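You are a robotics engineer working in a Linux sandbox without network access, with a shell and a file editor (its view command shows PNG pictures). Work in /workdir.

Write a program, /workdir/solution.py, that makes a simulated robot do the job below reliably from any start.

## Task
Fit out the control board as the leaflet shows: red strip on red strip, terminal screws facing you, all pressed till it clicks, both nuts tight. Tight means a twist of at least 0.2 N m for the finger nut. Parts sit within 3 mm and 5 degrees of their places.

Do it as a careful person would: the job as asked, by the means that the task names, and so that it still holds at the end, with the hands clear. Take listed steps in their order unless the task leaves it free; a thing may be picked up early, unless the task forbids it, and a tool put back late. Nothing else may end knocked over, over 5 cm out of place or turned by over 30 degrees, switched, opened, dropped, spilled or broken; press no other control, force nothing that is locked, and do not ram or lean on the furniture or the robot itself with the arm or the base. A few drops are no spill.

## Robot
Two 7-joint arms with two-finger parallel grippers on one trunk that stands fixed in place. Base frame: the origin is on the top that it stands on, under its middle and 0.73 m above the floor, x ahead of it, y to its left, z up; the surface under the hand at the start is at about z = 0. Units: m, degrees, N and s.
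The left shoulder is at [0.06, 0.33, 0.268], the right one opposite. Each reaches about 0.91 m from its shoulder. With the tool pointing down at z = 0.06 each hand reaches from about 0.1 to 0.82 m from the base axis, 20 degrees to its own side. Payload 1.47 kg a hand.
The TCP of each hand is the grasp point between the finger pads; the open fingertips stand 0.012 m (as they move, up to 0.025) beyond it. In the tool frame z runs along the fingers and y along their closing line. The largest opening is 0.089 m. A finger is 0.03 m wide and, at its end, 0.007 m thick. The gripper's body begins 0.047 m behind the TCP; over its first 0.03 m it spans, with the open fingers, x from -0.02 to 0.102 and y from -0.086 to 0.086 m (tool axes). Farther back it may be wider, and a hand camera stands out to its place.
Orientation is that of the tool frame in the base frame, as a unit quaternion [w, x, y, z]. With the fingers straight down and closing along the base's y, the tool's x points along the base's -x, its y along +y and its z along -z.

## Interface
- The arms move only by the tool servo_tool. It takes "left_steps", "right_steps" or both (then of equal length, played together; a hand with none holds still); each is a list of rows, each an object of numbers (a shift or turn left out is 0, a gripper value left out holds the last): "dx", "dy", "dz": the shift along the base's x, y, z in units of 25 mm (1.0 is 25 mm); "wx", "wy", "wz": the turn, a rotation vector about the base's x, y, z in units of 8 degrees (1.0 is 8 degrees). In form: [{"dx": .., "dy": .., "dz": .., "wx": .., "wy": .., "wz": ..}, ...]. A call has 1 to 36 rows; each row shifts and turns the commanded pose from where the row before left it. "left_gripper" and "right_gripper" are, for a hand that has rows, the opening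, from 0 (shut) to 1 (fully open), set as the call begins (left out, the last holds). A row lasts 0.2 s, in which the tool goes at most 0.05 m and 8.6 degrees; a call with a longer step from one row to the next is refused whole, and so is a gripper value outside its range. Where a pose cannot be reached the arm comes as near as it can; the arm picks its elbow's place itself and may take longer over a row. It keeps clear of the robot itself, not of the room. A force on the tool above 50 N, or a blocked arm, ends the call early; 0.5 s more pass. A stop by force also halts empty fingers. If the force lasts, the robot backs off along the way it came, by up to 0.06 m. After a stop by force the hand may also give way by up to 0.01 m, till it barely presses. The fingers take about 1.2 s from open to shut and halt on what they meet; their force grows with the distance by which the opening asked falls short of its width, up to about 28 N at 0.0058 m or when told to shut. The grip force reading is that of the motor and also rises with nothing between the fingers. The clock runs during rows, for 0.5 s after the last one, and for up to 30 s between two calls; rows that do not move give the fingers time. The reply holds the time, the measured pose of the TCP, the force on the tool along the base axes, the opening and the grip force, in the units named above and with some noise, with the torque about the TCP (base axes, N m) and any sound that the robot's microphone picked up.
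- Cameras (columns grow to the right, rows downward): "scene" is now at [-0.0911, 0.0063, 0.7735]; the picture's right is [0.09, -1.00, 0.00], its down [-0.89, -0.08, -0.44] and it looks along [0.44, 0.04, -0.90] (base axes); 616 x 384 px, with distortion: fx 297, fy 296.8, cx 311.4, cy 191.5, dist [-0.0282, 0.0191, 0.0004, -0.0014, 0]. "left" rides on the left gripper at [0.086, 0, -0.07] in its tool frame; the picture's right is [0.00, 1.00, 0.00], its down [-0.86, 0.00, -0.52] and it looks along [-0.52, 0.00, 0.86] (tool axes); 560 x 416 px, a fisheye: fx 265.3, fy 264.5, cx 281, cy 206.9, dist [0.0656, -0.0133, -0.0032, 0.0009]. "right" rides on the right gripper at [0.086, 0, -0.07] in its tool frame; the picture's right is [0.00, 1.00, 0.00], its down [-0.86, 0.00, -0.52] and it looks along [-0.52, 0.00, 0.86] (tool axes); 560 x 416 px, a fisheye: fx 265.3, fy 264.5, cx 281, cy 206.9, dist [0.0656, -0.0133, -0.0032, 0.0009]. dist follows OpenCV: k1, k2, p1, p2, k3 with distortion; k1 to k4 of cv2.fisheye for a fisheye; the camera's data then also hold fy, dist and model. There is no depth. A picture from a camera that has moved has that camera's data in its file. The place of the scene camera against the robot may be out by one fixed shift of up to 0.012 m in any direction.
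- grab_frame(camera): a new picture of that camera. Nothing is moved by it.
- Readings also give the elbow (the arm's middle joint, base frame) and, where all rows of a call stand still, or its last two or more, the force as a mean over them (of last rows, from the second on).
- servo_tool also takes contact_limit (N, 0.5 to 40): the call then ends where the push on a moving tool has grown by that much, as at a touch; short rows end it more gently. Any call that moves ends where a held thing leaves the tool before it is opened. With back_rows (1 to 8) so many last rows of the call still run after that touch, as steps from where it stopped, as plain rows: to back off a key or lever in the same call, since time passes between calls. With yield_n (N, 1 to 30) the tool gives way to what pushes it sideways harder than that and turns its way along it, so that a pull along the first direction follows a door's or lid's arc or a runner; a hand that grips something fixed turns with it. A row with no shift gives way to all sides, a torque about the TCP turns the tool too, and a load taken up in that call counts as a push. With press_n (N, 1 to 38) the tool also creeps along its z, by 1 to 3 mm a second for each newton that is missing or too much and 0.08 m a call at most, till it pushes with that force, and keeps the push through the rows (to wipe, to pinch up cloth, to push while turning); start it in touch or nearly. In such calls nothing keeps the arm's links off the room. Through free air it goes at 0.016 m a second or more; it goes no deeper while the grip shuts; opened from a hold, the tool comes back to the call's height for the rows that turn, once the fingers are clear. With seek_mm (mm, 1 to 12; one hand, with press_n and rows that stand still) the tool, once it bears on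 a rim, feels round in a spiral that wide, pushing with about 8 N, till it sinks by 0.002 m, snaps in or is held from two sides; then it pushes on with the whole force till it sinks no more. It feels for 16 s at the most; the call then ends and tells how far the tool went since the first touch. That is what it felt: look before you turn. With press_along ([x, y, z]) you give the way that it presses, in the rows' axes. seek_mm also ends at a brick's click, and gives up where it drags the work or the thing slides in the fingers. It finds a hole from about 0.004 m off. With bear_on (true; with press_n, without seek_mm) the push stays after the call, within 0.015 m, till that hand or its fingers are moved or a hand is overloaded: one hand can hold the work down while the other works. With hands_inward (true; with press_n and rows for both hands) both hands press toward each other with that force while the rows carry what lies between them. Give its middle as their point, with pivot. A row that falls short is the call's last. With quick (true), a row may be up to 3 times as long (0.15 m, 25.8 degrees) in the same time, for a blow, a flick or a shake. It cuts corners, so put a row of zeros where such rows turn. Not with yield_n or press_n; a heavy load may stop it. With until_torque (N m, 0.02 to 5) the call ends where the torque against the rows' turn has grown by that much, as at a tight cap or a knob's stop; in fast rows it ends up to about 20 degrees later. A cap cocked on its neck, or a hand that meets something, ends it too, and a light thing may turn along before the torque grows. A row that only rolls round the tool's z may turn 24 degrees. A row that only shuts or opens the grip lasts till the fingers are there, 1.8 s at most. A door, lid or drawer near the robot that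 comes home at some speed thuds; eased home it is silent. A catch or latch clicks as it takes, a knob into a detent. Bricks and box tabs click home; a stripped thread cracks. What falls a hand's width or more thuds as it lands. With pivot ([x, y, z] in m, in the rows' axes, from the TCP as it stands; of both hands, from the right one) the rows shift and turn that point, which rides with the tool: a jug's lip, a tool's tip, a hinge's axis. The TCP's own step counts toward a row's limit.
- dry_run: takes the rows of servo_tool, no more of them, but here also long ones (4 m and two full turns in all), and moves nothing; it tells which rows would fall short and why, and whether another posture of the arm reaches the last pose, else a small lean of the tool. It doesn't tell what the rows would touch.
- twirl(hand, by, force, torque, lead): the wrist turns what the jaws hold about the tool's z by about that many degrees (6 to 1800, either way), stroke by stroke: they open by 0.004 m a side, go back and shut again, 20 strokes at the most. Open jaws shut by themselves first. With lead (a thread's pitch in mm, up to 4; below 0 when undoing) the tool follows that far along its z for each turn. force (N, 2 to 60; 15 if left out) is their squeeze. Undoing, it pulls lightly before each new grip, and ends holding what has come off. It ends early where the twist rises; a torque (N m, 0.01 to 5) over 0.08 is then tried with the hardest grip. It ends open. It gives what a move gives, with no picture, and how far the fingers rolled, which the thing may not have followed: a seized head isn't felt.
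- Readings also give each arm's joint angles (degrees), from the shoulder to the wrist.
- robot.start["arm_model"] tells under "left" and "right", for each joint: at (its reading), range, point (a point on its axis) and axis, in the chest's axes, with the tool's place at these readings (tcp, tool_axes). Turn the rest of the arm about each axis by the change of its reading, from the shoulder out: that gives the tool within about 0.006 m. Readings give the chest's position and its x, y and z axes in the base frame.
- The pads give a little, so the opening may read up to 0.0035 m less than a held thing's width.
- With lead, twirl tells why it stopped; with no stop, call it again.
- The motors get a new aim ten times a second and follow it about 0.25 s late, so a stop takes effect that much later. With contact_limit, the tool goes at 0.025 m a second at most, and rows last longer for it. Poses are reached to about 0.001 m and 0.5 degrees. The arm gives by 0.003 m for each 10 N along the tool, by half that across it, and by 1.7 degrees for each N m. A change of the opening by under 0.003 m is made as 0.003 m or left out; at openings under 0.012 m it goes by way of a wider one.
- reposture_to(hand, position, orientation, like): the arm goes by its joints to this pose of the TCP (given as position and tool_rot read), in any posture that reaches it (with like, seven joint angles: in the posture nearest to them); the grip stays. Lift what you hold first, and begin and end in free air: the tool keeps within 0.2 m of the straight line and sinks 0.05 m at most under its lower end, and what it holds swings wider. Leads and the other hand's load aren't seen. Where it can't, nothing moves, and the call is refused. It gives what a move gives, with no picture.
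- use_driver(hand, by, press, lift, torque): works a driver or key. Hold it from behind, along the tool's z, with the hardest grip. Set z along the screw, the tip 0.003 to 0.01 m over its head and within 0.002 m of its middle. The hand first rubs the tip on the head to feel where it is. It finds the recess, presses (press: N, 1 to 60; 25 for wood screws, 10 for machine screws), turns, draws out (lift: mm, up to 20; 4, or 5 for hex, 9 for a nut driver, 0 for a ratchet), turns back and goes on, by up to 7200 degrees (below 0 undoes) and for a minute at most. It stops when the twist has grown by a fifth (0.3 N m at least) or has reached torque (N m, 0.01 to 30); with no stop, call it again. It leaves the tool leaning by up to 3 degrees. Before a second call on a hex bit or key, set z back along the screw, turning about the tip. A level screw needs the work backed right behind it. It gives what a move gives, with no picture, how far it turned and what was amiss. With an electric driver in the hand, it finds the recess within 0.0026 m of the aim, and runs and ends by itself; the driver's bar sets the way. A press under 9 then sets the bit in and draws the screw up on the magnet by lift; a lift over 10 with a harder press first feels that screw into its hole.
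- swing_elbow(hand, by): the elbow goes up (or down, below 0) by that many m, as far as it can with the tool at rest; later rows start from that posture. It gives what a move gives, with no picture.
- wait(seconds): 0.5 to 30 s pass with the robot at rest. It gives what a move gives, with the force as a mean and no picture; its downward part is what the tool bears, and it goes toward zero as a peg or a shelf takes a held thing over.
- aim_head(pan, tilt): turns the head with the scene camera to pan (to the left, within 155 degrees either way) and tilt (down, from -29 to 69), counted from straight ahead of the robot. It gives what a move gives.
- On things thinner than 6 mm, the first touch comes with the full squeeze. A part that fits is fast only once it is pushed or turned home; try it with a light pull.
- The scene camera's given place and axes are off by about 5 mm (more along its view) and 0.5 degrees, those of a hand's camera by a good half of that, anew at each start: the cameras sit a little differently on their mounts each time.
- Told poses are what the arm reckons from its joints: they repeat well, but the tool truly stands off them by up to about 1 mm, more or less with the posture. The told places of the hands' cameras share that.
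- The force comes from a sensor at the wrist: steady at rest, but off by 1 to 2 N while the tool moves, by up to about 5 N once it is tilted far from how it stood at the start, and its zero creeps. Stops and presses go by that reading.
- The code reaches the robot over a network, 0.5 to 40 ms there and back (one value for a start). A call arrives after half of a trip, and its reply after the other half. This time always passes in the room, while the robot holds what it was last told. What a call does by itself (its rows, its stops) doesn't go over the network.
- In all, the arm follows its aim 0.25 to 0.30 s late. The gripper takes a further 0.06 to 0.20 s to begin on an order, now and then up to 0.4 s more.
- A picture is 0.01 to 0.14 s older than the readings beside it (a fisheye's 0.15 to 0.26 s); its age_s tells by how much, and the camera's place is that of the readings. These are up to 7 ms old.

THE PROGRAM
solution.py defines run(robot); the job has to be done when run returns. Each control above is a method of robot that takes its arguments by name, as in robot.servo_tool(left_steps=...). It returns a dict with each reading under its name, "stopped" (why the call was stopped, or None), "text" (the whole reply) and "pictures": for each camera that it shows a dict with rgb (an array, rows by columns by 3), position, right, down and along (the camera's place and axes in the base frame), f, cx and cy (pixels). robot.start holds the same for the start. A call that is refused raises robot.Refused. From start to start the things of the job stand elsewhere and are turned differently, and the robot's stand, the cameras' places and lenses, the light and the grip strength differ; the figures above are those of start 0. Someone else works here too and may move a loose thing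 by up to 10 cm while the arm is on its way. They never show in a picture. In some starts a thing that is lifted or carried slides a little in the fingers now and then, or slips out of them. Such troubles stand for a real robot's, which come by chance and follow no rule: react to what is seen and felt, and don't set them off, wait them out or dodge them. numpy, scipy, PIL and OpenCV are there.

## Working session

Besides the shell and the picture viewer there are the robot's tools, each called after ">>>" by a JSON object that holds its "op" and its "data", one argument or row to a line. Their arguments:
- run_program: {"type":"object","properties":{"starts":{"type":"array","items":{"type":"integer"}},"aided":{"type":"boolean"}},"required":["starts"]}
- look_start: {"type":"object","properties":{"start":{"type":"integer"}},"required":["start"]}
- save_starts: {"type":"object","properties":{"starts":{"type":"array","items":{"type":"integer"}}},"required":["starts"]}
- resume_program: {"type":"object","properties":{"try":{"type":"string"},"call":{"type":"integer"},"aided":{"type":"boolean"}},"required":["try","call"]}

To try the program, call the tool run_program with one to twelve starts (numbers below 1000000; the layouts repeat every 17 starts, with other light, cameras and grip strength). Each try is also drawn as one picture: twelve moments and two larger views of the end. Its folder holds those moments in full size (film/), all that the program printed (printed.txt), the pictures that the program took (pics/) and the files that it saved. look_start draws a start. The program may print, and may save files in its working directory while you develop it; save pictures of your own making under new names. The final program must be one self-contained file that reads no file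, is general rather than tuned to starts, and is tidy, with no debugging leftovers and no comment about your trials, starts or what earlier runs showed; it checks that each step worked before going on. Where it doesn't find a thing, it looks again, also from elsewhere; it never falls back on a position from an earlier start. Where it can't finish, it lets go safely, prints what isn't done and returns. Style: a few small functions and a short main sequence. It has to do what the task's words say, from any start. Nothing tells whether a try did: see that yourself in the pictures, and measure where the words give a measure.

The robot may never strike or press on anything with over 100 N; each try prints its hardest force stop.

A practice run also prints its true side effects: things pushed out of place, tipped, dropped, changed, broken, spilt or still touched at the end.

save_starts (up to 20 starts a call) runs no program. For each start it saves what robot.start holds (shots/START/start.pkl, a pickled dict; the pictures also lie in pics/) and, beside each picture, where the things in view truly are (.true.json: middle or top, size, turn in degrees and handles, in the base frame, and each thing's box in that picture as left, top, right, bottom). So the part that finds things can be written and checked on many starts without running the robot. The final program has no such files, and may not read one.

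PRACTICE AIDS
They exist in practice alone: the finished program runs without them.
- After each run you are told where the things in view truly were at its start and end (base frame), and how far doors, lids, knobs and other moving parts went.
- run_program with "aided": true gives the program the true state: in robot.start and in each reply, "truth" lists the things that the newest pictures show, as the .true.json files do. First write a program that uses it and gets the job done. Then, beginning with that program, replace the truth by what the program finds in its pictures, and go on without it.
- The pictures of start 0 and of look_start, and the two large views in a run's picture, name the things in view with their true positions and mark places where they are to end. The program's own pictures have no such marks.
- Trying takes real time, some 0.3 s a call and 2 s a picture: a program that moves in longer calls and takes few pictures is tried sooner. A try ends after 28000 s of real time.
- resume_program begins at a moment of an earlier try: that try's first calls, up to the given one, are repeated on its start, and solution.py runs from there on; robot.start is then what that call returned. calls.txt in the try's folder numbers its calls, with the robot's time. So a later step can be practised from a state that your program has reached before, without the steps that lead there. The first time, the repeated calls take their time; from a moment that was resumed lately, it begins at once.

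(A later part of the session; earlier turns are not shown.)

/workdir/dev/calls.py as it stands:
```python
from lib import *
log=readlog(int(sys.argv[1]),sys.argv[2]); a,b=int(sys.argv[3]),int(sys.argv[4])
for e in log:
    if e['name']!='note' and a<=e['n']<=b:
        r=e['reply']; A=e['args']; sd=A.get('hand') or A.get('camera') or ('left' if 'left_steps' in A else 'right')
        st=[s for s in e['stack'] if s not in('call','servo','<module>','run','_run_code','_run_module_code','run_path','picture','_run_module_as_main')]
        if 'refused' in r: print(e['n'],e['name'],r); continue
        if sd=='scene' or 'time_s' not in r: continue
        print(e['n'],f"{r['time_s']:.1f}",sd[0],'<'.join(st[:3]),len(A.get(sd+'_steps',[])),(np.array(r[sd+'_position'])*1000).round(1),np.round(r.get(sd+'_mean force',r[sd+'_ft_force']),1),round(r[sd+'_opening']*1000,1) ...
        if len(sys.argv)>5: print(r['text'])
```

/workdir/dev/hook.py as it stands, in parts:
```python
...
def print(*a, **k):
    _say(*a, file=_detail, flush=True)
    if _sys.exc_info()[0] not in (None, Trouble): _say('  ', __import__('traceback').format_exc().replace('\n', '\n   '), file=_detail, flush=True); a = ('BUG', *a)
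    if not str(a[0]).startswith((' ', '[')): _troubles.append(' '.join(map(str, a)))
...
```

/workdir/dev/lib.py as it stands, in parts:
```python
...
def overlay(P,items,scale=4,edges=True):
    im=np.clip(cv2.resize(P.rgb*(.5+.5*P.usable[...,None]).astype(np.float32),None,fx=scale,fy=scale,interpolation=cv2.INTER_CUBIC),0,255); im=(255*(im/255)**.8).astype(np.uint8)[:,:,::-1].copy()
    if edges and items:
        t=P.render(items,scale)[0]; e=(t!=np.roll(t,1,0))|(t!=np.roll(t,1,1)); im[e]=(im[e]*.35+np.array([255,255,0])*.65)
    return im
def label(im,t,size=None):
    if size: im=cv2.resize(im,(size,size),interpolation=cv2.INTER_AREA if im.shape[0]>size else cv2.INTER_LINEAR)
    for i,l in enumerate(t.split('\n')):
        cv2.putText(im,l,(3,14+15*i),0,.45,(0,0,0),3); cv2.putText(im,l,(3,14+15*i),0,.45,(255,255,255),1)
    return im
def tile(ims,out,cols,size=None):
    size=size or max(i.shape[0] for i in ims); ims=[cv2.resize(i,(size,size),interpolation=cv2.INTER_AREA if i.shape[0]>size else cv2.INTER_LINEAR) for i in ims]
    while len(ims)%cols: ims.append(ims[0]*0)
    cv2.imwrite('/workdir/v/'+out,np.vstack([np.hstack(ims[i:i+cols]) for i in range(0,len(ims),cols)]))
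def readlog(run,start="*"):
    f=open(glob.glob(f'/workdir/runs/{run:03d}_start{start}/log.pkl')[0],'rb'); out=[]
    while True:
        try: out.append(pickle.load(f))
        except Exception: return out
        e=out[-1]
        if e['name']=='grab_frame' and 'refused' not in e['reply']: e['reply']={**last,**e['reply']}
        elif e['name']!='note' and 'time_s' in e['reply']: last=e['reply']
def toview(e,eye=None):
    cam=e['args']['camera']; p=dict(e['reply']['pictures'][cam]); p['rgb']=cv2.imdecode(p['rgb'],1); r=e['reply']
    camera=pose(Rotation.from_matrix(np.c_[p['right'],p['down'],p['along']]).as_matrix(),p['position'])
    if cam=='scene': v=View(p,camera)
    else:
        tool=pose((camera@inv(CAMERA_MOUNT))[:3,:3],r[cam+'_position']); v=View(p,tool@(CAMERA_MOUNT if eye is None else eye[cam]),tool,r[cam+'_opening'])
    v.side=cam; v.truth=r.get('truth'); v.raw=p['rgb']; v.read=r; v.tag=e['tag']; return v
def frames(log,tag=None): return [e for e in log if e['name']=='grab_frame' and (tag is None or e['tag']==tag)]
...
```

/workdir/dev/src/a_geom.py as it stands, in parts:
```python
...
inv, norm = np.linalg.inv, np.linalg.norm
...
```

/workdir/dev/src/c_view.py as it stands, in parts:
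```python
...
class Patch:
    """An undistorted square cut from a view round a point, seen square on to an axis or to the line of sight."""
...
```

>>> {"op": "run_program", "data": {
  "starts": [100,101,102,103,104,105,106,107,108]
}}

```text
start 100: the program ran to its end; ended at 2575 s after 1255 calls; force stops 0; side effects: none; picture: runs/025_start100/film.png
truly, at the start (base frame, m): bridge pillar middle [0.464, 0.346, 0.013], turned 11.0 degrees; bridge pillar middle [0.146, 0.272, 0.013], turned 157.0 degrees; fan bridge middle [0.196, 0.16, 0.007], turned -149.0 degrees; blue motor driver middle [0.289, -0.119, 0.007], turned -17.0 degrees; blue motor driver middle [0.15, -0.016, 0.007], turned 168.0 degrees; blue motor driver middle [0.42, -0.045, 0.008], turned -122.0 degrees; blue motor driver middle [0.467, 0.106, 0.007], turned -148.0 degrees; gold motor driver middle [0.474, -0.214, 0.007], turned -41.0 degrees; gold motor driver middle [0.259, -0.203, 0.007], turned 9.0 degrees; radio module middle [0.328, 0.263, 0.007], turned 61.0 degrees; ten amp fuse middle [0.357, 0.15, 0.002], turned -32.0 degrees; fifteen amp fuse middle [0.39, -0.188, 0.006], turned -153.0 degrees; twenty amp fuse middle [0.351, -0.325, 0.002], turned 4.0 degrees; terminal block middle [0.218, -0.061, 0.006], turned 143.0 degrees; terminal block middle [0.289, -0.286, 0.006], turned 138.0 degrees; terminal block middle [0.472, -0.04, 0.006], turned -130.0 degrees
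truly, at the end (base frame, m): bridge pillar middle [0.374, -0.075, 0.027], turned 168.0 degrees; fan bridge middle [0.374, 0.021, 0.047], turned -90.0 degrees; radio module middle [0.334, -0.022, 0.019], turned -90.0 degrees; ten amp fuse middle [0.304, 0.092, 0.021], turned -90.0 degrees; fifteen amp fuse middle [0.304, 0.066, 0.021], turned 90.0 degrees; twenty amp fuse middle [0.304, 0.04, 0.021], turned 90.0 degrees; terminal block middle [0.3, 0.006, 0.021], turned -90.0 degrees; terminal block middle [0.3, -0.05, 0.021], turned -90.0 degrees; terminal block middle [0.3, -0.022, 0.021], turned -90.0 degrees; finger nut middle [0.374, 0.116, 0.05], turned -146.0 degrees; finger nut middle [0.374, -0.076, 0.05], turned 172.0 degrees; sun gear middle [0.332, -0.524, 0.018], turned -90.0 degrees; planet gear middle [0.252, -0.524, 0.006], turned -90.0 degrees; motor lead plug middle [0.187, 0.627, 0.005], turned -90.0 degrees; gear drive base middle [0.325, -0.69, 0.02], turned -90.0 degrees; planet gear middle [0.252, -0.442, 0.006], turned -83.0 degrees
5 troubles; blue driver: the fingers met something on their way to the blue driver calls 1255 real 3668 cpu 485 MB 412

start 101: the program ran to its end; ended at 1987 s after 960 calls; force stops 0; side effects: none; picture: runs/025_start101/film.png
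truly, at the start (base frame, m): bridge pillar middle [0.086, 0.104, 0.013], turned 162.0 degrees; bridge pillar middle [0.161, 0.111, 0.013], turned -112.0 degrees; fan bridge middle [0.35, 0.243, 0.007], turned -176.0 degrees; blue motor driver middle [0.103, -0.182, 0.007], turned -44.0 degrees; blue motor driver middle [0.318, 0.181, 0.007], turned 111.0 degrees; blue motor driver middle [0.073, -0.08, 0.007], turned -122.0 degrees; blue motor driver middle [0.254, -0.243, 0.007], turned -121.0 degrees; gold motor driver middle [0.508, -0.319, 0.007], turned 74.0 degrees; gold motor driver middle [0.186, -0.293, 0.007], turned 79.0 degrees; radio module middle [0.315, 0.352, 0.007], turned 152.0 degrees; ten amp fuse middle [0.244, 0.033, 0.002], turned -35.0 degrees; fifteen amp fuse middle [0.453, -0.031, 0.002], turned -19.0 degrees; twenty amp fuse middle [0.169, 0.043, 0.002], turned 145.0 degrees; terminal block middle [0.206, -0.12, 0.006], turned -139.0 degrees; terminal block middle [0.289, -0.16, 0.006], turned -107.0 degrees; terminal block middle [0.491, -0.269, 0.006], turned -157.0 degrees
truly, at the end (base frame, m): bridge pillar middle [0.373, -0.076, 0.027], turned 103.0 degrees; fan bridge middle [0.374, 0.019, 0.047], turned 90.0 degrees; radio module middle [0.334, -0.022, 0.019], turned -90.0 degrees; ten amp fuse middle [0.304, 0.092, 0.021], turned 89.0 degrees; fifteen amp fuse middle [0.304, 0.066, 0.021], turned 90.0 degrees; twenty amp fuse middle [0.304, 0.04, 0.021], turned -90.0 degrees; terminal block middle [0.3, -0.05, 0.022], turned -90.0 degrees; terminal block middle [0.3, -0.022, 0.021], turned -90.0 degrees; terminal block middle [0.3, 0.006, 0.021], turned -90.0 degrees; finger nut middle [0.374, -0.076, 0.05], turned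 -127.0 degrees; finger nut middle [0.374, 0.116, 0.05], turned -149.0 degrees; sun gear middle [0.332, -0.524, 0.018], turned -90.0 degrees; planet gear middle [0.252, -0.524, 0.006], turned -90.0 degrees; motor lead plug middle [0.187, 0.627, 0.005], turned -90.0 degrees; gear drive base middle [0.325, -0.69, 0.02], turned -90.0 degrees; planet gear middle [0.252, -0.442, 0.006], turned -83.0 degrees
1 troubles; fan bridge: the right fingers shut to 40.0 mm, not to 44.0 mm calls 960 real 2865 cpu 340 MB 404

start 102: the program ran to its end; ended at 1912 s after 932 calls; force stops 0; side effects: none; picture: runs/025_start102/film.png
truly, at the start (base frame, m): bridge pillar middle [0.392, 0.396, 0.013], turned 100.0 degrees; bridge pillar middle [0.469, 0.136, 0.013], turned -34.0 degrees; fan bridge middle [0.341, 0.26, 0.007], turned -12.0 degrees; blue motor driver middle [0.179, 0.193, 0.007], turned 58.0 degrees; blue motor driver middle [0.443, -0.018, 0.007], turned -76.0 degrees; blue motor driver middle [0.117, -0.12, 0.007], turned 14.0 degrees; blue motor driver middle [0.28, -0.115, 0.007], turned 111.0 degrees; gold motor driver middle [0.282, -0.288, 0.007], turned 57.0 degrees; gold motor driver middle [0.146, -0.008, 0.007], turned -76.0 degrees; radio module middle [0.492, 0.085, 0.007], turned 147.0 degrees; ten amp fuse middle [0.196, -0.046, 0.002], turned -86.0 degrees; fifteen amp fuse middle [0.473, -0.211, 0.002], turned 52.0 degrees; twenty amp fuse middle [0.219, -0.092, 0.002], turned -130.0 degrees; terminal block middle [0.437, 0.068, 0.006], turned 151.0 degrees; terminal block middle [0.213, -0.235, 0.006], turned 102.0 degrees; terminal block middle [0.191, 0.008, 0.006], turned 132.0 degrees
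truly, at the end (base frame, m): bridge pillar middle [0.373, -0.026, 0.027], turned -28.0 degrees; fan bridge middle [0.374, 0.069, 0.047], turned -90.0 degrees; radio module middle [0.334, 0.028, 0.019], turned -90.0 degrees; ten amp fuse middle [0.304, 0.142, 0.021], turned 89.0 degrees; fifteen amp fuse middle [0.304, 0.116, 0.021], turned -90.0 degrees; twenty amp fuse middle [0.304, 0.09, 0.021], turned 89.0 degrees; terminal block middle [0.3, 0.056, 0.021], turned -90.0 degrees; terminal block middle [0.3, 0.028, 0.021], turned -91.0 degrees; terminal block middle [0.3, 0.0, 0.021], turned -90.0 degrees; finger nut middle [0.374, 0.166, 0.05], turned 130.0 degrees; finger nut middle [0.374, -0.026, 0.05], turned 64.0 degrees; gear drive base middle [0.325, -0.64, 0.02], turned -90.0 degrees; sun gear middle [0.332, -0.474, 0.018], turned -90.0 degrees; planet gear middle [0.252, -0.474, 0.006], turned -90.0 degrees; motor lead plug middle [0.187, 0.677, 0.005], turned -90.0 degrees; planet gear middle [0.252, -0.392, 0.006], turned -83.0 degrees
2 troubles; blue driver: the left hand fell short: stopped in row 4 (left hand): the held thing left the tool; the commanded pose is now the measured one calls 932 real 2758 cpu 323 MB 402

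start 103: the program ran to its end; ended at 2553 s after 1198 calls; force stops 0; side effects: none; picture: runs/025_start103/film.png
truly, at the start (base frame, m): bridge pillar middle [0.133, 0.128, 0.013], turned 15.0 degrees; bridge pillar middle [0.53, 0.229, 0.013], turned -61.0 degrees; fan bridge middle [0.305, 0.201, 0.007], turned -14.0 degrees; blue motor driver middle [0.333, -0.334, 0.007], turned 79.0 degrees; blue motor driver middle [0.223, -0.073, 0.007], turned -131.0 degrees; blue motor driver middle [0.196, 0.099, 0.007], turned 123.0 degrees; blue motor driver middle [0.12, 0.07, 0.007], turned -134.0 degrees; gold motor driver middle [0.141, -0.255, 0.007], turned 64.0 degrees; gold motor driver middle [0.178, -0.062, 0.007], turned 43.0 degrees; radio module middle [0.309, 0.346, 0.007], turned -125.0 degrees; ten amp fuse middle [0.2, -0.317, 0.002], turned 148.0 degrees; fifteen amp fuse middle [0.393, -0.191, 0.006], turned -88.0 degrees; twenty amp fuse middle [0.482, -0.306, 0.002], turned -156.0 degrees; terminal block middle [0.189, 0.001, 0.006], turned 16.0 degrees; terminal block middle [0.435, 0.086, 0.006], turned -83.0 degrees; terminal block middle [0.301, -0.22, 0.006], turned -1.0 degrees
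truly, at the end (base frame, m): bridge pillar middle [0.374, -0.076, 0.027], turned -122.0 degrees; bridge pillar middle [0.373, 0.116, 0.027], turned -121.0 degrees; fan bridge middle [0.373, 0.019, 0.047], turned 90.0 degrees; radio module middle [0.334, -0.022, 0.019], turned -90.0 degrees; ten amp fuse middle [0.304, 0.092, 0.021], turned 90.0 degrees; fifteen amp fuse middle [0.304, 0.066, 0.021], turned -90.0 degrees; twenty amp fuse middle [0.304, 0.04, 0.021], turned -90.0 degrees; terminal block middle [0.3, -0.022, 0.021], turned -90.0 degrees; terminal block middle [0.3, 0.006, 0.021], turned -90.0 degrees; terminal block middle [0.3, -0.05, 0.021], turned -90.0 degrees; finger nut middle [0.374, 0.116, 0.05], turned 85.0 degrees; finger nut middle [0.374, -0.076, 0.05], turned 43.0 degrees; sun gear middle [0.332, -0.524, 0.018], turned -90.0 degrees; planet gear middle [0.252, -0.524, 0.006], turned -90.0 degrees; motor lead plug middle [0.187, 0.627, 0.005], turned -90.0 degrees; gear drive base middle [0.325, -0.69, 0.02], turned -90.0 degrees
3 troubles; 15 A fuse: the fingers met something on their way to the 15 A fuse calls 1198 real 3657 cpu 499 MB 414

start 104: the program ran to its end; ended at 1970 s after 929 calls; force stops 0; side effects: none; picture: runs/025_start104/film.png
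truly, at the start (base frame, m): bridge pillar middle [0.186, 0.311, 0.013], turned 124.0 degrees; bridge pillar middle [0.215, -0.042, 0.013], turned -108.0 degrees; fan bridge middle [0.373, 0.216, 0.007], turned -2.0 degrees; blue motor driver middle [0.29, -0.137, 0.007], turned -38.0 degrees; blue motor driver middle [0.421, -0.019, 0.007], turned -168.0 degrees; blue motor driver middle [0.241, -0.358, 0.007], turned 176.0 degrees; blue motor driver middle [0.11, 0.032, 0.007], turned 3.0 degrees; gold motor driver middle [0.426, -0.323, 0.007], turned 139.0 degrees; gold motor driver middle [0.175, -0.177, 0.007], turned 156.0 degrees; radio module middle [0.44, 0.29, 0.007], turned -88.0 degrees; ten amp fuse middle [0.19, -0.228, 0.002], turned -167.0 degrees; fifteen amp fuse middle [0.266, -0.247, 0.002], turned -51.0 degrees; twenty amp fuse middle [0.469, 0.041, 0.002], turned -28.0 degrees; terminal block middle [0.34, 0.138, 0.006], turned -7.0 degrees; terminal block middle [0.153, -0.248, 0.006], turned -31.0 degrees; terminal block middle [0.228, 0.048, 0.006], turned 2.0 degrees
truly, at the end (base frame, m): bridge pillar middle [0.373, -0.076, 0.027], turned -166.0 degrees; fan bridge middle [0.374, 0.02, 0.047], turned 90.0 degrees; radio module middle [0.334, -0.022, 0.019], turned -91.0 degrees; ten amp fuse middle [0.304, 0.092, 0.021], turned 89.0 degrees; fifteen amp fuse middle [0.304, 0.066, 0.021], turned 90.0 degrees; twenty amp fuse middle [0.304, 0.04, 0.021], turned 90.0 degrees; terminal block middle [0.3, -0.05, 0.021], turned -90.0 degrees; terminal block middle [0.3, -0.022, 0.021], turned -91.0 degrees; terminal block middle [0.3, 0.006, 0.021], turned -90.0 degrees; finger nut middle [0.374, 0.116, 0.05], turned 35.0 degrees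; finger nut middle [0.374, -0.076, 0.05], turned -17.0 degrees; sun gear middle [0.332, -0.524, 0.018], turned -90.0 degrees; planet gear middle [0.252, -0.524, 0.006], turned -90.0 degrees; motor lead plug middle [0.187, 0.627, 0.005], turned -90.0 degrees; gear drive base middle [0.325, -0.69, 0.02], turned -90.0 degrees; planet gear middle [0.252, -0.442, 0.006], turned -83.0 degrees
1 troubles; fan bridge: the fan bridge does not come to rest at its place calls 929 real 2872 cpu 360 MB 446

start 105: the program ran to its end; ended at 2634 s after 1279 calls; force stops 0; side effects: none; picture: runs/025_start105/film.png
truly, at the start (base frame, m): bridge pillar middle [0.136, -0.049, 0.013], turned -105.0 degrees; bridge pillar middle [0.353, 0.098, 0.013], turned -163.0 degrees; fan bridge middle [0.248, 0.172, 0.007], turned 1.0 degrees; blue motor driver middle [0.121, 0.064, 0.007], turned -66.0 degrees; blue motor driver middle [0.207, 0.118, 0.007], turned 81.0 degrees; blue motor driver middle [0.322, 0.052, 0.008], turned 151.0 degrees; gold motor driver middle [0.302, -0.337, 0.007], turned 174.0 degrees; gold motor driver middle [0.269, -0.395, 0.007], turned -23.0 degrees; radio module middle [0.09, 0.164, 0.007], turned 75.0 degrees; ten amp fuse middle [0.169, -0.179, 0.002], turned -8.0 degrees; fifteen amp fuse middle [0.37, -0.19, 0.002], turned 34.0 degrees; twenty amp fuse middle [0.133, -0.248, 0.002], turned -22.0 degrees; terminal block middle [0.173, -0.221, 0.006], turned -21.0 degrees; terminal block middle [0.366, -0.087, 0.006], turned 21.0 degrees; terminal block middle [0.084, -0.135, 0.006], turned 152.0 degrees; finger nut middle [0.414, 0.221, 0.007], turned -60.0 degrees
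truly, at the end (base frame, m): bridge pillar middle [0.273, -0.126, 0.027], turned -31.0 degrees; fan bridge middle [0.274, -0.031, 0.047], turned 90.0 degrees; blue motor driver middle [0.274, 0.012, 0.024], turned -90.0 degrees; radio module middle [0.234, -0.072, 0.019], turned -90.0 degrees; ten amp fuse middle [0.204, 0.042, 0.021], turned 90.0 degrees; fifteen amp fuse middle [0.204, 0.016, 0.021], turned -90.0 degrees; twenty amp fuse middle [0.204, -0.01, 0.021], turned -90.0 degrees; terminal block middle [0.2, -0.072, 0.021], turned -90.0 degrees; terminal block middle [0.2, -0.044, 0.021], turned -90.0 degrees; terminal block middle [0.2, -0.1, 0.021], turned -90.0 degrees; finger nut middle [0.274, -0.126, 0.05], turned -125.0 degrees; finger nut middle [0.274, 0.066, 0.05], turned 143.0 degrees; sun gear middle [0.232, -0.574, 0.018], turned -90.0 degrees; planet gear middle [0.234, -0.492, 0.006], turned -76.0 degrees; ring gear middle [0.366, -0.525, 0.006], turned -90.0 degrees; planet gear middle [0.152, -0.574, 0.006], turned -90.0 degrees
2 troubles; 20 A fuse: the 20 A fuse does not come up calls 1279 real 3716 cpu 473 MB 408

start 106: the program ran to its end; ended at 2724 s after 1374 calls; force stops 0; side effects: none; picture: runs/025_start106/film.png
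truly, at the start (base frame, m): bridge pillar middle [0.407, 0.268, 0.013], turned 68.0 degrees; bridge pillar middle [0.437, 0.207, 0.013], turned -57.0 degrees; fan bridge middle [0.308, 0.327, 0.007], turned -4.0 degrees; blue motor driver middle [0.121, 0.109, 0.007], turned -128.0 degrees; blue motor driver middle [0.461, -0.175, 0.007], turned -89.0 degrees; blue motor driver middle [0.168, -0.195, 0.007], turned -88.0 degrees; blue motor driver middle [0.147, 0.043, 0.007], turned 103.0 degrees; gold motor driver middle [0.451, 0.144, 0.007], turned 172.0 degrees; gold motor driver middle [0.242, -0.013, 0.007], turned -51.0 degrees; radio module middle [0.173, 0.19, 0.007], turned -7.0 degrees; ten amp fuse middle [0.376, -0.057, 0.006], turned 73.0 degrees; fifteen amp fuse middle [0.185, -0.154, 0.002], turned -145.0 degrees; twenty amp fuse middle [0.075, 0.048, 0.002], turned -67.0 degrees; terminal block middle [0.206, 0.125, 0.006], turned -90.0 degrees; terminal block middle [0.449, 0.086, 0.006], turned 81.0 degrees; terminal block middle [0.41, -0.244, 0.006], turned 6.0 degrees
truly, at the end (base frame, m): bridge pillar middle [0.374, 0.024, 0.027], turned -116.0 degrees; fan bridge middle [0.373, 0.12, 0.047], turned -90.0 degrees; radio module middle [0.334, 0.078, 0.019], turned -90.0 degrees; ten amp fuse middle [0.304, 0.192, 0.021], turned -90.0 degrees; fifteen amp fuse middle [0.304, 0.166, 0.021], turned 90.0 degrees; twenty amp fuse middle [0.304, 0.14, 0.021], turned 90.0 degrees; terminal block middle [0.3, 0.05, 0.021], turned -90.0 degrees; terminal block middle [0.3, 0.106, 0.021], turned -90.0 degrees; terminal block middle [0.3, 0.078, 0.021], turned -90.0 degrees; finger nut middle [0.374, 0.216, 0.05], turned 53.0 degrees;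 finger nut middle [0.374, 0.024, 0.05], turned 36.0 degrees; gear drive base middle [0.325, -0.59, 0.02], turned -90.0 degrees; sun gear middle [0.332, -0.424, 0.018], turned -90.0 degrees; planet gear middle [0.252, -0.424, 0.006], turned -90.0 degrees; planet gear middle [0.252, -0.342, 0.006], turned -83.0 degrees; planet gear middle [0.334, -0.342, 0.006], turned -76.0 degrees
10 troubles; fan bridge: the left hand fell short: stopped in row 3 (left hand): the held thing left the tool; the commanded pose is now the measured one calls 1374 real 3874 cpu 501 MB 426

start 107: the program ran to its end; ended at 2530 s after 1254 calls; force stops 1, the hardest at 50 N; side effects: none; picture: runs/025_start107/film.png
truly, at the start (base frame, m): bridge pillar middle [0.327, 0.127, 0.013], turned -144.0 degrees; bridge pillar middle [0.442, 0.328, 0.013], turned 21.0 degrees; fan bridge middle [0.258, 0.341, 0.007], turned 36.0 degrees; blue motor driver middle [0.234, -0.264, 0.007], turned -38.0 degrees; blue motor driver middle [0.254, -0.148, 0.007], turned -17.0 degrees; blue motor driver middle [0.15, 0.055, 0.007], turned -171.0 degrees; blue motor driver middle [0.135, 0.099, 0.007], turned -143.0 degrees; gold motor driver middle [0.269, -0.359, 0.007], turned 146.0 degrees; gold motor driver middle [0.41, -0.057, 0.007], turned -119.0 degrees; radio module middle [0.106, -0.067, 0.007], turned 109.0 degrees; ten amp fuse middle [0.215, -0.379, 0.002], turned 152.0 degrees; fifteen amp fuse middle [0.17, -0.106, 0.002], turned -33.0 degrees; twenty amp fuse middle [0.196, 0.134, 0.002], turned 161.0 degrees; terminal block middle [0.234, -0.212, 0.006], turned 167.0 degrees; terminal block middle [0.373, -0.034, 0.006], turned 179.0 degrees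; terminal block middle [0.482, -0.311, 0.006], turned -36.0 degrees
truly, at the end (base frame, m): bridge pillar middle [0.323, -0.126, 0.027], turned -173.0 degrees; bridge pillar middle [0.324, 0.066, 0.027], turned 32.0 degrees; fan bridge middle [0.324, -0.03, 0.047], turned 90.0 degrees; radio module middle [0.284, -0.072, 0.019], turned -90.0 degrees; ten amp fuse middle [0.254, 0.042, 0.021], turned 89.0 degrees; fifteen amp fuse middle [0.254, 0.016, 0.021], turned 89.0 degrees; twenty amp fuse middle [0.254, -0.01, 0.021], turned -90.0 degrees; terminal block middle [0.25, -0.072, 0.021], turned -90.0 degrees; terminal block middle [0.25, -0.044, 0.021], turned -90.0 degrees; terminal block middle [0.25, -0.1, 0.021], turned -90.0 degrees; finger nut middle [0.324, 0.066, 0.05], turned -30.0 degrees; finger nut middle [0.324, -0.126, 0.05], turned 138.0 degrees; sun gear middle [0.282, -0.574, 0.018], turned -90.0 degrees; planet gear middle [0.202, -0.574, 0.006], turned -90.0 degrees; planet gear middle [0.284, -0.492, 0.006], turned -76.0 degrees; planet gear middle [0.202, -0.492, 0.006], turned -83.0 degrees
8 troubles; fan bridge: the fan bridge does not come to rest at its place calls 1254 real 3561 cpu 458 MB 414

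start 108: the program ran to its end; ended at 1947 s after 914 calls; force stops 0; side effects: none; picture: runs/025_start108/film.png
truly, at the start (base frame, m): bridge pillar middle [0.221, 0.128, 0.013], turned -62.0 degrees; bridge pillar middle [0.579, 0.238, 0.013], turned 53.0 degrees; fan bridge middle [0.275, 0.271, 0.007], turned 99.0 degrees; blue motor driver middle [0.291, -0.127, 0.007], turned -91.0 degrees; blue motor driver middle [0.164, -0.024, 0.007], turned -133.0 degrees; blue motor driver middle [0.315, -0.166, 0.007], turned 83.0 degrees; blue motor driver middle [0.219, -0.167, 0.007], turned 18.0 degrees; gold motor driver middle [0.477, -0.01, 0.007], turned -154.0 degrees; gold motor driver middle [0.254, -0.235, 0.007], turned 175.0 degrees; radio module middle [0.364, 0.277, 0.007], turned 34.0 degrees; ten amp fuse middle [0.245, 0.051, 0.002], turned 52.0 degrees; fifteen amp fuse middle [0.308, -0.279, 0.002], turned 167.0 degrees; twenty amp fuse middle [0.486, -0.217, 0.002], turned 25.0 degrees; terminal block middle [0.364, -0.357, 0.006], turned 90.0 degrees; terminal block middle [0.208, -0.094, 0.006], turned 174.0 degrees; terminal block middle [0.213, -0.035, 0.006], turned 99.0 degrees
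truly, at the end (base frame, m): bridge pillar middle [0.374, -0.075, 0.027], turned -84.0 degrees; bridge pillar middle [0.374, 0.117, 0.027], turned -49.0 degrees; fan bridge middle [0.374, 0.019, 0.047], turned 90.0 degrees; radio module middle [0.334, -0.022, 0.019], turned -90.0 degrees; ten amp fuse middle [0.304, 0.092, 0.021], turned -91.0 degrees; fifteen amp fuse middle [0.304, 0.066, 0.021], turned 90.0 degrees; twenty amp fuse middle [0.304, 0.04, 0.021], turned 90.0 degrees; terminal block middle [0.3, 0.006, 0.021], turned -90.0 degrees; terminal block middle [0.3, -0.05, 0.021], turned -90.0 degrees; terminal block middle [0.3, -0.022, 0.021], turned -90.0 degrees; finger nut middle [0.374, 0.116, 0.05], turned -66.0 degrees; finger nut middle [0.374, -0.076, 0.05], turned 61.0 degrees; sun gear middle [0.332, -0.524, 0.018], turned -90.0 degrees; planet gear middle [0.252, -0.524, 0.006], turned -90.0 degrees; motor lead plug middle [0.187, 0.627, 0.005], turned -90.0 degrees; gear drive base middle [0.325, -0.69, 0.02], turned -90.0 degrees
0 troubles; [] calls 914 real 2862 cpu 328 MB 385
```

```bash
cd /workdir; for s in 100 101 102 103 104 105 106 107 108; do echo "== $s"; grep -v "^   " runs/025_start$s/detail.txt | awk '/^\[/{l=$1" "$3; next}{print l": "$0}' | cut -c1-170; done; cd dev; python3 drops.py 025 | cut -c1-170
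```

```text
== 100
[s2] 215: blue driver: the right hand fell short: stopped in row 1 (left hand): the held thing left the tool; the commanded pose is now the measured one
[s2] 215: blue driver: the fingers met something on their way to the blue driver
[s3] 367: blue driver: the fingers met something on their way to the blue driver
[s3] 367: blue driver: the fingers met something on their way to the blue driver
[s3] 367: blue driver: the fingers met something on their way to the blue driver
== 101
[s15] 835: fan bridge: the right fingers shut to 40.0 mm, not to 44.0 mm
== 102
[s0] 71: blue driver: the blue driver is no longer where it was seen
[s0] 71: blue driver: the left hand fell short: stopped in row 4 (left hand): the held thing left the tool; the commanded pose is now the measured one
== 103
[s8] 511: 15 A fuse: the 15 A fuse cannot be laid so that it can be fitted
[s8] 511: 15 A fuse: the left fingers shut to 0.0 mm, not to 19.0 mm
[s8] 511: 15 A fuse: the fingers met something on their way to the 15 A fuse
== 104
[s15] 786: fan bridge: the fan bridge does not come to rest at its place
== 105
[s8] 603: 15 A fuse: the right hand finds no clear way
[s9] 710: 20 A fuse: the 20 A fuse does not come up
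== 106
[s8] 460: 15 A fuse: reposture_to was refused: it found no way there; nothing moved
[s9] 527: 20 A fuse: the 20 A fuse is no longer where it was seen
[s9] 527: 20 A fuse: the 20 A fuse is no longer where it was seen
[s9] 527: 20 A fuse: the 20 A fuse is no longer where it was seen
[s9] 527: 20 A fuse: the 20 A fuse is no longer where it was seen
[s9] 527: 20 A fuse: the 20 A fuse is no longer where it was seen
[s9] 527: 20 A fuse: the 20 A fuse is no longer where it was seen
[s9] 527: 20 A fuse: the 20 A fuse is no longer where it was seen
[s9] 527: 20 A fuse: the 20 A fuse is no longer where it was seen
[s15] 1183: fan bridge: the left hand fell short: stopped in row 3 (left hand): the held thing left the tool; the commanded pose is now the measured one
== 107
[s2] 169: blue driver: the left fingers shut to 0.0 mm, not to 26.7 mm
[s2] 169: blue driver: the left fingers shut to 10.4 mm, not to 28.2 mm
[s2] 169: blue driver: the left fingers shut to 0.0 mm, not to 22.2 mm
[s6] 498: radio module: the radio module does not click home
[s10] 744: terminal block: the right hand fell short: stopped in row 4 (right hand): the held thing left the tool; the commanded pose is now the measured one
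[s11] 875: terminal block: too little of the terminal block stands out of the fingers
[s12] 953: terminal block: the right hand was stopped: stopped (right hand): the held thing left the tool; the commanded pose is now the measured one
[s15] 1108: fan bridge: the fan bridge does not come to rest at its place
== 108
25 100 239 l glide<hand_over w 20.5 dt 1.4 held 18 [392 201  87] [392 201  87] []
25 102 98 l glide<take<take w 20.4 dt 1.3 held 2 [167 174  39] [167 174  74] []
25 105 726 l take<take w 88.8 dt 1.0 held 1 [270 579 330] [270 579 330] []
25 105 726 r take<take w 13.6 dt 1.0 held 1 [ 136 -246   31] [ 136 -247   36] []
25 106 1195 l glide<take<take w 43.9 dt 1.1 held 2 [310 327  34] [309 327  70] []
25 107 774 l glide<take<take w 10.8 dt 1.3 held 3 [253  -8  92] [253  -8  92] []
25 107 774 r glide<take<take w 15.2 dt 1.3 held 3 [ 300 -397   35] [ 299 -397   71] []
25 107 974 l swing_to<hand_over w 88.8 dt 1.8 held 9 [269 580 330] [270 580 330] []
25 107 974 r swing_to<hand_over w 15.2 dt 1.8 held 9 [ 260 -369   73] [ 274 -355   78] []
```

```bash
cd /workdir/dev; export OMP_NUM_THREADS=1 OPENBLAS_NUM_THREADS=1; cat > fs.py <<'E'
from lib import *
for folder in sorted(f for r in sys.argv[1:] for f in glob.glob(f'/workdir/runs/{int(r):03d}_start*')):
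    run,st=int(folder.split('/')[-1][:3]),int(folder.split('start')[-1])
    for e in readlog(run,st):
        if e['name']!='note' and e['name']!='grab_frame' and 'time_s' in e['reply']:
            r=e['reply']; s=r.get('stopped') or ''; stk=[x for x in e['stack'] if x not in('call','servo','g')]
            F=max(norm(r[sd+'_ft_force']) for sd in('left','right'))
            if 'passed its limit' in s or 'block' in s or F>14 and 'press' not in stk and 'twirl' not in stk: print(run,st,e['n'],'<'.join(stk[:4]),round(F),s[:70])
E
python3 fs.py 25; for s in 104 107 101 106; do echo == $s; awk '/\[s15\]/,/\[s16\]/' ../runs/025_start$s/detail.txt | cut -c1-170; done
```

```text
25 105 1050 move<enter<fit_part<<lambda> 15 
25 106 115 move<enter<fit_part<<lambda> 17 
25 107 540 press<press_home<fit_part<<lambda> 1 stopped in row 3 (right hand): the force on the tool passed its limit 
== 104
[s15] call 786 t=1400 real=2199 cpu=307
   study 789 fan bridge [377. 216.   7.] views 1 [('fan br', 8421, 0.81), ('fan br', 4213, 0.65)]
   take 793 fan bridge [374. 216.   7.] right fit pitch 0
   track 801 [-0.7 -0.4 -0.1] match 0.79
   enter 801 right ok pecks 1 [ 0.2 -0.6  8.3] tool[-0.6  0.2] F[-1.  1. -0.] o40.0
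   finish 804 FAIL calls 3 [-0.1 -0.7  3.7] tool[-0.7 -0.1] F[-1.  1. -0.] o40.0
fan bridge: the fan bridge does not come to rest at its place
   study 817 fan bridge [250. 240.   7.] views 1 [('fan br', 8955, 0.83), ('fan br', 4884, 0.73)]
   take 821 fan bridge [251. 240.   7.] right fit pitch 0
   track 829 [ 0.1 -0.3 -0.2] match 0.77
   enter 829 right ok pecks 1 [-0.3 -0.1  8.1] tool[-0.1 -0.3] F[-1.  1. -0.] o43.9
   finish 832 ok calls 3 [-0.2  0.   0.2] tool[ 0.  -0.2] F[-1.  1.  1.] o43.9
[s16] call 837 t=1495 real=2336 cpu=330
== 107
[s15] call 1108 t=1923 real=2848 cpu=389
   study 1113 fan bridge [257. 339.   7.] views 1 [('fan br', 7194, 0.9), ('fan br', 3752, 0.77)]
   take 1119 fan bridge [257. 342.   7.] right fit pitch 0
   track 1127 [-0.1  0.9 -0.3] match 0.76
   enter 1127 right ok pecks 1 [ 0.2 -0.4  8.3] tool[-0.4  0.2] F[ 0. -0. -0.] o40.0
   finish 1130 FAIL calls 3 [-0.  -0.5  4.5] tool[-0.5 -0. ] F[0. 1. 1.] o40.0
fan bridge: the fan bridge does not come to rest at its place
   study 1143 fan bridge [280. 240.   7.] views 1 [('fan br', 8598, 0.83), ('fan br', 4351, 0.68)]
   take 1147 fan bridge [280. 241.   7.] right fit pitch 0
   track 1155 [ 0.1  0.  -0.2] match 0.77
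   enter 1155 right ok pecks 1 [ 0.4 -0.5  7.7] tool[-0.5  0.5] F[ 0. -0. -0.] o44.0
   finish 1158 ok calls 3 [-0.3  0.  -0.2] tool[ 0.  -0.3] F[0. 0. 1.] o44.0
[s16] call 1163 t=2029 real=2970 cpu=412
== 101
[s15] call 835 t=1447 real=2267 cpu=295
   study 838 fan bridge [350. 243.   7.] views 1 [('fan br', 8509, 0.85), ('fan br', 3673, 0.72)]
   take 844 fan bridge [349. 242.   7.] right fit pitch 0
fan bridge: the right fingers shut to 40.0 mm, not to 44.0 mm
   study 853 fan bridge [349. 242.   6.] views 1 [('fan br', 8195, 0.86), ('fan br', 3869, 0.7)]
   take 857 fan bridge [350. 242.   7.] right fit pitch 0
   track 865 [ 0.6 -0.3 -0.1] match 0.78
   enter 865 right ok pecks 1 [0.  0.6 8.1] tool[ 0.6 -0.1] F[ 0. -0. -0.] o42.0
   finish 868 ok calls 3 [-0.6 -0.1 -0.4] tool[-0.1 -0.6] F[1. 1. 1.] o42.0
[s16] call 873 t=1519 real=2358 cpu=309
== 106
[s15] call 1183 t=2029 real=3001 cpu=388
   study 1186 fan bridge [308. 327.   7.] views 1 [('fan br', 9208, 0.9), ('fan br', 3641, 0.71)]
   take 1190 fan bridge [309. 328.   7.] left fit pitch 0
fan bridge: the left hand fell short: stopped in row 3 (left hand): the held thing left the tool; the commanded pose is now the measured one
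   study 1237 fan bridge [308. 321.   7.] views 1 [('fan br', 9331, 0.89), ('fan br', 3759, 0.7)]
   take 1242 fan bridge [306. 323.   7.] right fit pitch 0
   track 1250 [-0.6 -0.6  0.1] match 0.76
   enter 1250 right ok pecks 1 [ 0.1 -0.6  8.1] tool[-0.7  0.2] F[1. 0. 1.] o43.9
   finish 1253 ok calls 3 [-0.  -0.4  1.8] tool[-0.4 -0. ] F[0. 0. 1.] o43.9
[s16] call 1258 t=2166 real=3175 cpu=423
```

```bash
cd /workdir; awk '/\[s9\]/,/\[s10\]/' runs/025_start106/detail.txt | cut -c1-150 | head -70; echo; awk '/\[s2\]/,/\[s4\]/' runs/025_start100/detail.txt | cut -c1-150 | grep -v "gauge\|track"
```

```text
[s9] call 527 t=908 real=1423 cpu=193
   study 535 20 A fuse [73. 49.  2.] views 1 [('20 A f', 640, 0.84), ('20 A f', 250, 0.6), ('gold d', 207, 0.44)]
20 A fuse: the 20 A fuse is no longer where it was seen
   study 582 20 A fuse [74. 50.  2.] views 1 [('20 A f', 649, 0.84), ('20 A f', 266, 0.61), ('gold d', 237, 0.5)]
20 A fuse: the 20 A fuse is no longer where it was seen
   study 632 20 A fuse [74. 49.  2.] views 1 [('20 A f', 651, 0.84), ('20 A f', 257, 0.6), ('gold d', 202, 0.41)]
20 A fuse: the 20 A fuse is no longer where it was seen
   study 682 20 A fuse [73. 50.  2.] views 1 [('20 A f', 648, 0.84), ('20 A f', 241, 0.59), ('gold d', 222, 0.49)]
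20 A fuse: the 20 A fuse is no longer where it was seen
   study 729 20 A fuse [74. 50.  2.] views 1 [('20 A f', 656, 0.84), ('20 A f', 259, 0.6), ('gold d', 210, 0.42)]
20 A fuse: the 20 A fuse is no longer where it was seen
   study 777 20 A fuse [75. 50.  2.] views 1 [('20 A f', 662, 0.85), ('20 A f', 249, 0.6), ('gold d', 219, 0.47)]
20 A fuse: the 20 A fuse is no longer where it was seen
   study 827 20 A fuse [73. 50.  2.] views 1 [('20 A f', 636, 0.83), ('20 A f', 253, 0.59), ('gold d', 207, 0.43)]
20 A fuse: the 20 A fuse is no longer where it was seen
   study 878 20 A fuse [73. 50.  2.] views 1 [('20 A f', 647, 0.84), ('20 A f', 256, 0.6), ('gold d', 199, 0.47)]
20 A fuse: the 20 A fuse is no longer where it was seen
   study 924 20 A fuse [73. 49.  2.] views 1 [('20 A f', 657, 0.84), ('20 A f', 248, 0.59), ('gold d', 222, 0.49)]
   take 929 20 A fuse [75. 48.  3.] right move pitch -31
   study 944 20 A fuse [280. -45.   3.] views 1 [('20 A f', 325, 0.84), ('20 A f', 246, 0.68), ('20 A f', 186, 0.74)]
   take 952 20 A fuse [272. -45.   2.] left pass pitch 0
   gauge 965 left [ 1.1 -0.9 -1.6 -0.1  1.8  0.3]
   gauge 972 right [ 0.2  0.  -0.  -0.  -0.2 -0. ]
   track 978 [-0.   0.3 -0.2] match 0.71
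   enter 978 right ok pecks 1 [0.6 0.1 3.9] tool[ 0.6 -0.1] F[ 0. -1.  6.] o5.2
   finish 981 ok calls 3 [ 0.4 -0.4 -1.7] tool[0.4 0.4] F[1. 0. 4.] o5.2
[s10] call 986 t=1709 real=2586 cpu=326

[s2] call 215 t=352 real=560 cpu=61
   study 218 blue driver [422. -46.   7.] views 1 [('blue d', 473, 0.62), ('blue d', 428, 0.51), ('blue d', 426, 0.61)]
   take 224 blue driver [420. -44.   7.] left pass pitch 0
blue driver: the right hand fell short: stopped in row 1 (left hand): the held thing left the tool; the commanded pose is now the measured one
   study 282 blue driver [ 396. -186.   11.] views 1 [('15 A f', 447, 0.9), ('15 A f', 370, 0.9), ('blue d', 309, 0.78)]
   study 287 blue driver [326. 288.   7.] views 1 [('blue d', 266, 0.57), ('blue d', 230, 0.49), ('blue d', 208, 0.48)]
   take 293 blue driver [323. 289.   7.] right pass pitch 0
blue driver: the fingers met something on their way to the blue driver
   study 301 blue driver [323. 289.   6.] views 1 []
   study 309 blue driver [ 291. -117.    7.] views 1 [('blue d', 471, 0.66), ('blue d', 409, 0.51), ('blue d', 223, 0.55)]
   take 313 blue driver [ 290. -119.    7.] left pass pitch 0
   enter 358 right ok pecks 1 [ 0.3 -0.6  2.7] tool[-0.3 -0.6] F[ 2. -0. -0.] o10.1
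   finish 361 ok calls 3 [ 0.5 -0.2 -0.2] tool[-0.5 -0.2] F[1. 1. 2.] o10.1
[s3] call 367 t=611 real=938 cpu=113
   study 407 blue driver [ 393. -189.   11.] views 1 [('15 A f', 464, 0.89), ('15 A f', 345, 0.89), ('blue d', 279, 0.78)]
   study 410 blue driver [326. 289.   7.] views 1 [('blue d', 280, 0.6), ('blue d', 244, 0.52), ('blue d', 217, 0.49)]
   take 419 blue driver [325. 288.  10.] right pass pitch 0
blue driver: the fingers met something on their way to the blue driver
   study 438 blue driver [325. 288.   9.] views 3 [('blue d', 650, 0.62), ('blue d', 550, 0.49), ('blue d', 473, 0.55)]
   take 442 blue driver [325. 287.   9.] right pass pitch -12
blue driver: the fingers met something on their way to the blue driver
   study 486 blue driver [ 395. -187.   11.] views 1 [('15 A f', 456, 0.9), ('15 A f', 367, 0.9), ('blue d', 296, 0.78)]
   study 491 blue driver [326. 286.   7.] views 1 [('blue d', 490, 0.6), ('blue d', 437, 0.49), ('blue d', 234, 0.49)]
   take 497 blue driver [326. 286.   7.] right pass pitch 12
blue driver: the fingers met something on their way to the blue driver
   study 542 blue driver [ 397. -187.   11.] views 1 [('15 A f', 531, 0.91), ('15 A f', 410, 0.88), ('radio ', 286, 0.7)]
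   study 550 blue driver [327. 286.   7.] views 1 [('blue d', 328, 0.53), ('blue d', 252, 0.36)]
   take 554 blue driver [326. 285.   7.] right move pitch 12
   study 567 blue driver [265. 285.   7.] views 1 [('blue d', 445, 0.71), ('blue d', 372, 0.55), ('gold d', 311, 0.38)]
   take 572 blue driver [265. 286.   7.] right pass pitch 0
   enter 596 left ok pecks 2 [0.3 0.6 3.3] tool[-0.4  0.6] F[ 3. -0. -0.] o10.1
   finish 602 ok calls 3 [ 1.   0.1 -0.5] tool[-1.   0.1] F[ 1. -1.  1.] o10.1
[s4] call 607 t=1074 real=1623 cpu=225
```

```bash
cd /workdir/dev; export OMP_NUM_THREADS=1 OPENBLAS_NUM_THREADS=1; awk '/\[s6\]/,/\[s7\]/' ../runs/025_start107/detail.txt | cut -c1-150; python3 calls.py 25 107 528 545 | cut -c1-170
cat > t_p.py <<'E'
from lib import *
def shots(run,st,ns,pt,r,out,cols=4):
    log=readlog(run,st); eye=[e for e in log if e['name']=='note' and e['what']=='prepared'][0]['data']['eyes']; ims=[]
    for e in frames(log):
        if ns(e): v=toview(e,eye); ims.append(label(overlay(Patch(v,np.array(pt),r),[]),f"{e['n']} {v.side} {e['stack'][3]}",300))
    tile(ims,out,cols)
if __name__=='__main__':
    shots(25,106,lambda e:527<e['n']<930 and 'aim' in e['stack'] and 'find' not in e['stack'],(.075,.048,.002),.04,'a.png',5)
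    shots(25,100,lambda e:284<e['n']<303 or 408<e['n']<445 or 489<e['n']<500 or 548<e['n']<555,(.325,.288,.007),.028,'b.png',5)
E
python3 t_p.py
```

```text
[s6] call 498 t=850 real=1283 cpu=175
   study 501 radio module [106. -65.   7.] views 1 [('radio ', 459, 0.66), ('radio ', 300, 0.47), ('radio ', 138, 0.38)]
   take 505 radio module [106. -67.   7.] left move pitch -22
   study 518 radio module [280. 225.   7.] views 1 [('radio ', 442, 0.67), ('radio ', 194, 0.45), ('radio ', 117, 0.38)]
   take 527 radio module [280. 226.   5.] right fit pitch 0
   track 535 [-0.1  0.3 -0.3] match 0.79
   enter 535 right ok pecks 1 [ 0.4 -0.1  3.6] tool[-0.3  0.1] F[0. 0. 3.] o20.4
   finish 538 FAIL calls 7 [ 0.8  0.  -0.6] tool[-0.8 -0. ] F[2. 2. 2.] o20.4
radio module: the radio module does not click home
   study 555 radio module [280. 150.   8.] views 1 [('radio ', 585, 0.65), ('radio ', 226, 0.52), ('radio ', 179, 0.45)]
   take 559 radio module [281. 150.   7.] right fit pitch 0
   track 567 [-0.2 -0.2 -0.1] match 0.78
   enter 567 right ok pecks 1 [0.6 0.5 4.8] tool[-0.6  0.5] F[-1. -1.  5.] o20.4
   finish 570 ok calls 3 [ 0.3  0.4 -0.8] tool[-0.3  0.4] F[-1.  2.  3.] o20.4
[s7] call 575 t=1007 real=1526 cpu=210
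528 919.4 r move<glide<take 3 [279.4 226.1  58.7] [ 0.   0.3 -0.2] 32.8  
529 921.5 r move<feel_to<take 8 [279.5 226.3  30.2] [0.1 0.5 0. ] 32.8  
530 922.8 r set_opening<squeeze<take 1 [279.6 226.2  30.1] [-0.   0.4  0. ] 20.4  
531 924.2 r move<take<take 4 [279.5 226.2  39.1] [ 0.1  0.2 -0.1] 20.4  
532 925.5 r move<glide<take 4 [279.4 225.9  75.5] [ 0.1  0.5 -0.1] 20.4  
533 930.0 r swing_to<travel<line_up 0 [284.2 -73.2  96.3] [ 0.2  0.3 -0.2] 20.4  
534 931.3 r move<glide<travel 4 [284.3 -73.   96.3] [ 0.2  0.3 -0.2] 20.4  
535 931.3 r look<track_board<g 0 [284.3 -73.   96.3] [ 0.2  0.3 -0.2] 20.4  
536 934.9 r move<feel_to<enter 10 [284.3 -73.1  54.9] [0.  0.3 0. ] 20.4  
537 935.9 r move<glide<enter 2 [284.4 -73.3  53. ] [-0.1  0.4 -0.1] 20.4  
538 938.0 r move<enter<g 8 [284.7 -73.1  47.7] [0.3 0.  2.4] 20.4  
539 939.7 r press<press_home<g 6 [285.2 -72.9  45.9] [-0.4 -1.6  8.3] 20.4  
540 940.7 r press<press_home<g 6 [285.5 -73.1  43.9] [-1.2 -1.9 12.4] 20.4 stopped in row 3 (right hand): the force 
541 942.5 r press<press_home<g 6 [285.1 -72.7  43.5] [-2.5 -3.8 22.8] 20.4  
542 944.2 r press<press_home<g 6 [284.8 -73.1  43.7] [3.6 2.9 3.9] 20.4  
543 945.9 r press<press_home<g 6 [284.8 -72.8  43.5] [-1.5 -3.2 19. ] 20.4  
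544 947.7 r press<press_home<g 6 [284.6 -72.6  43.3] [-0.9 -2.6 32.1] 20.4  
545 949.4 r press<press_home<g 6 [284.6 -73.   43.5] [4.  3.7 5.8] 20.4  
```

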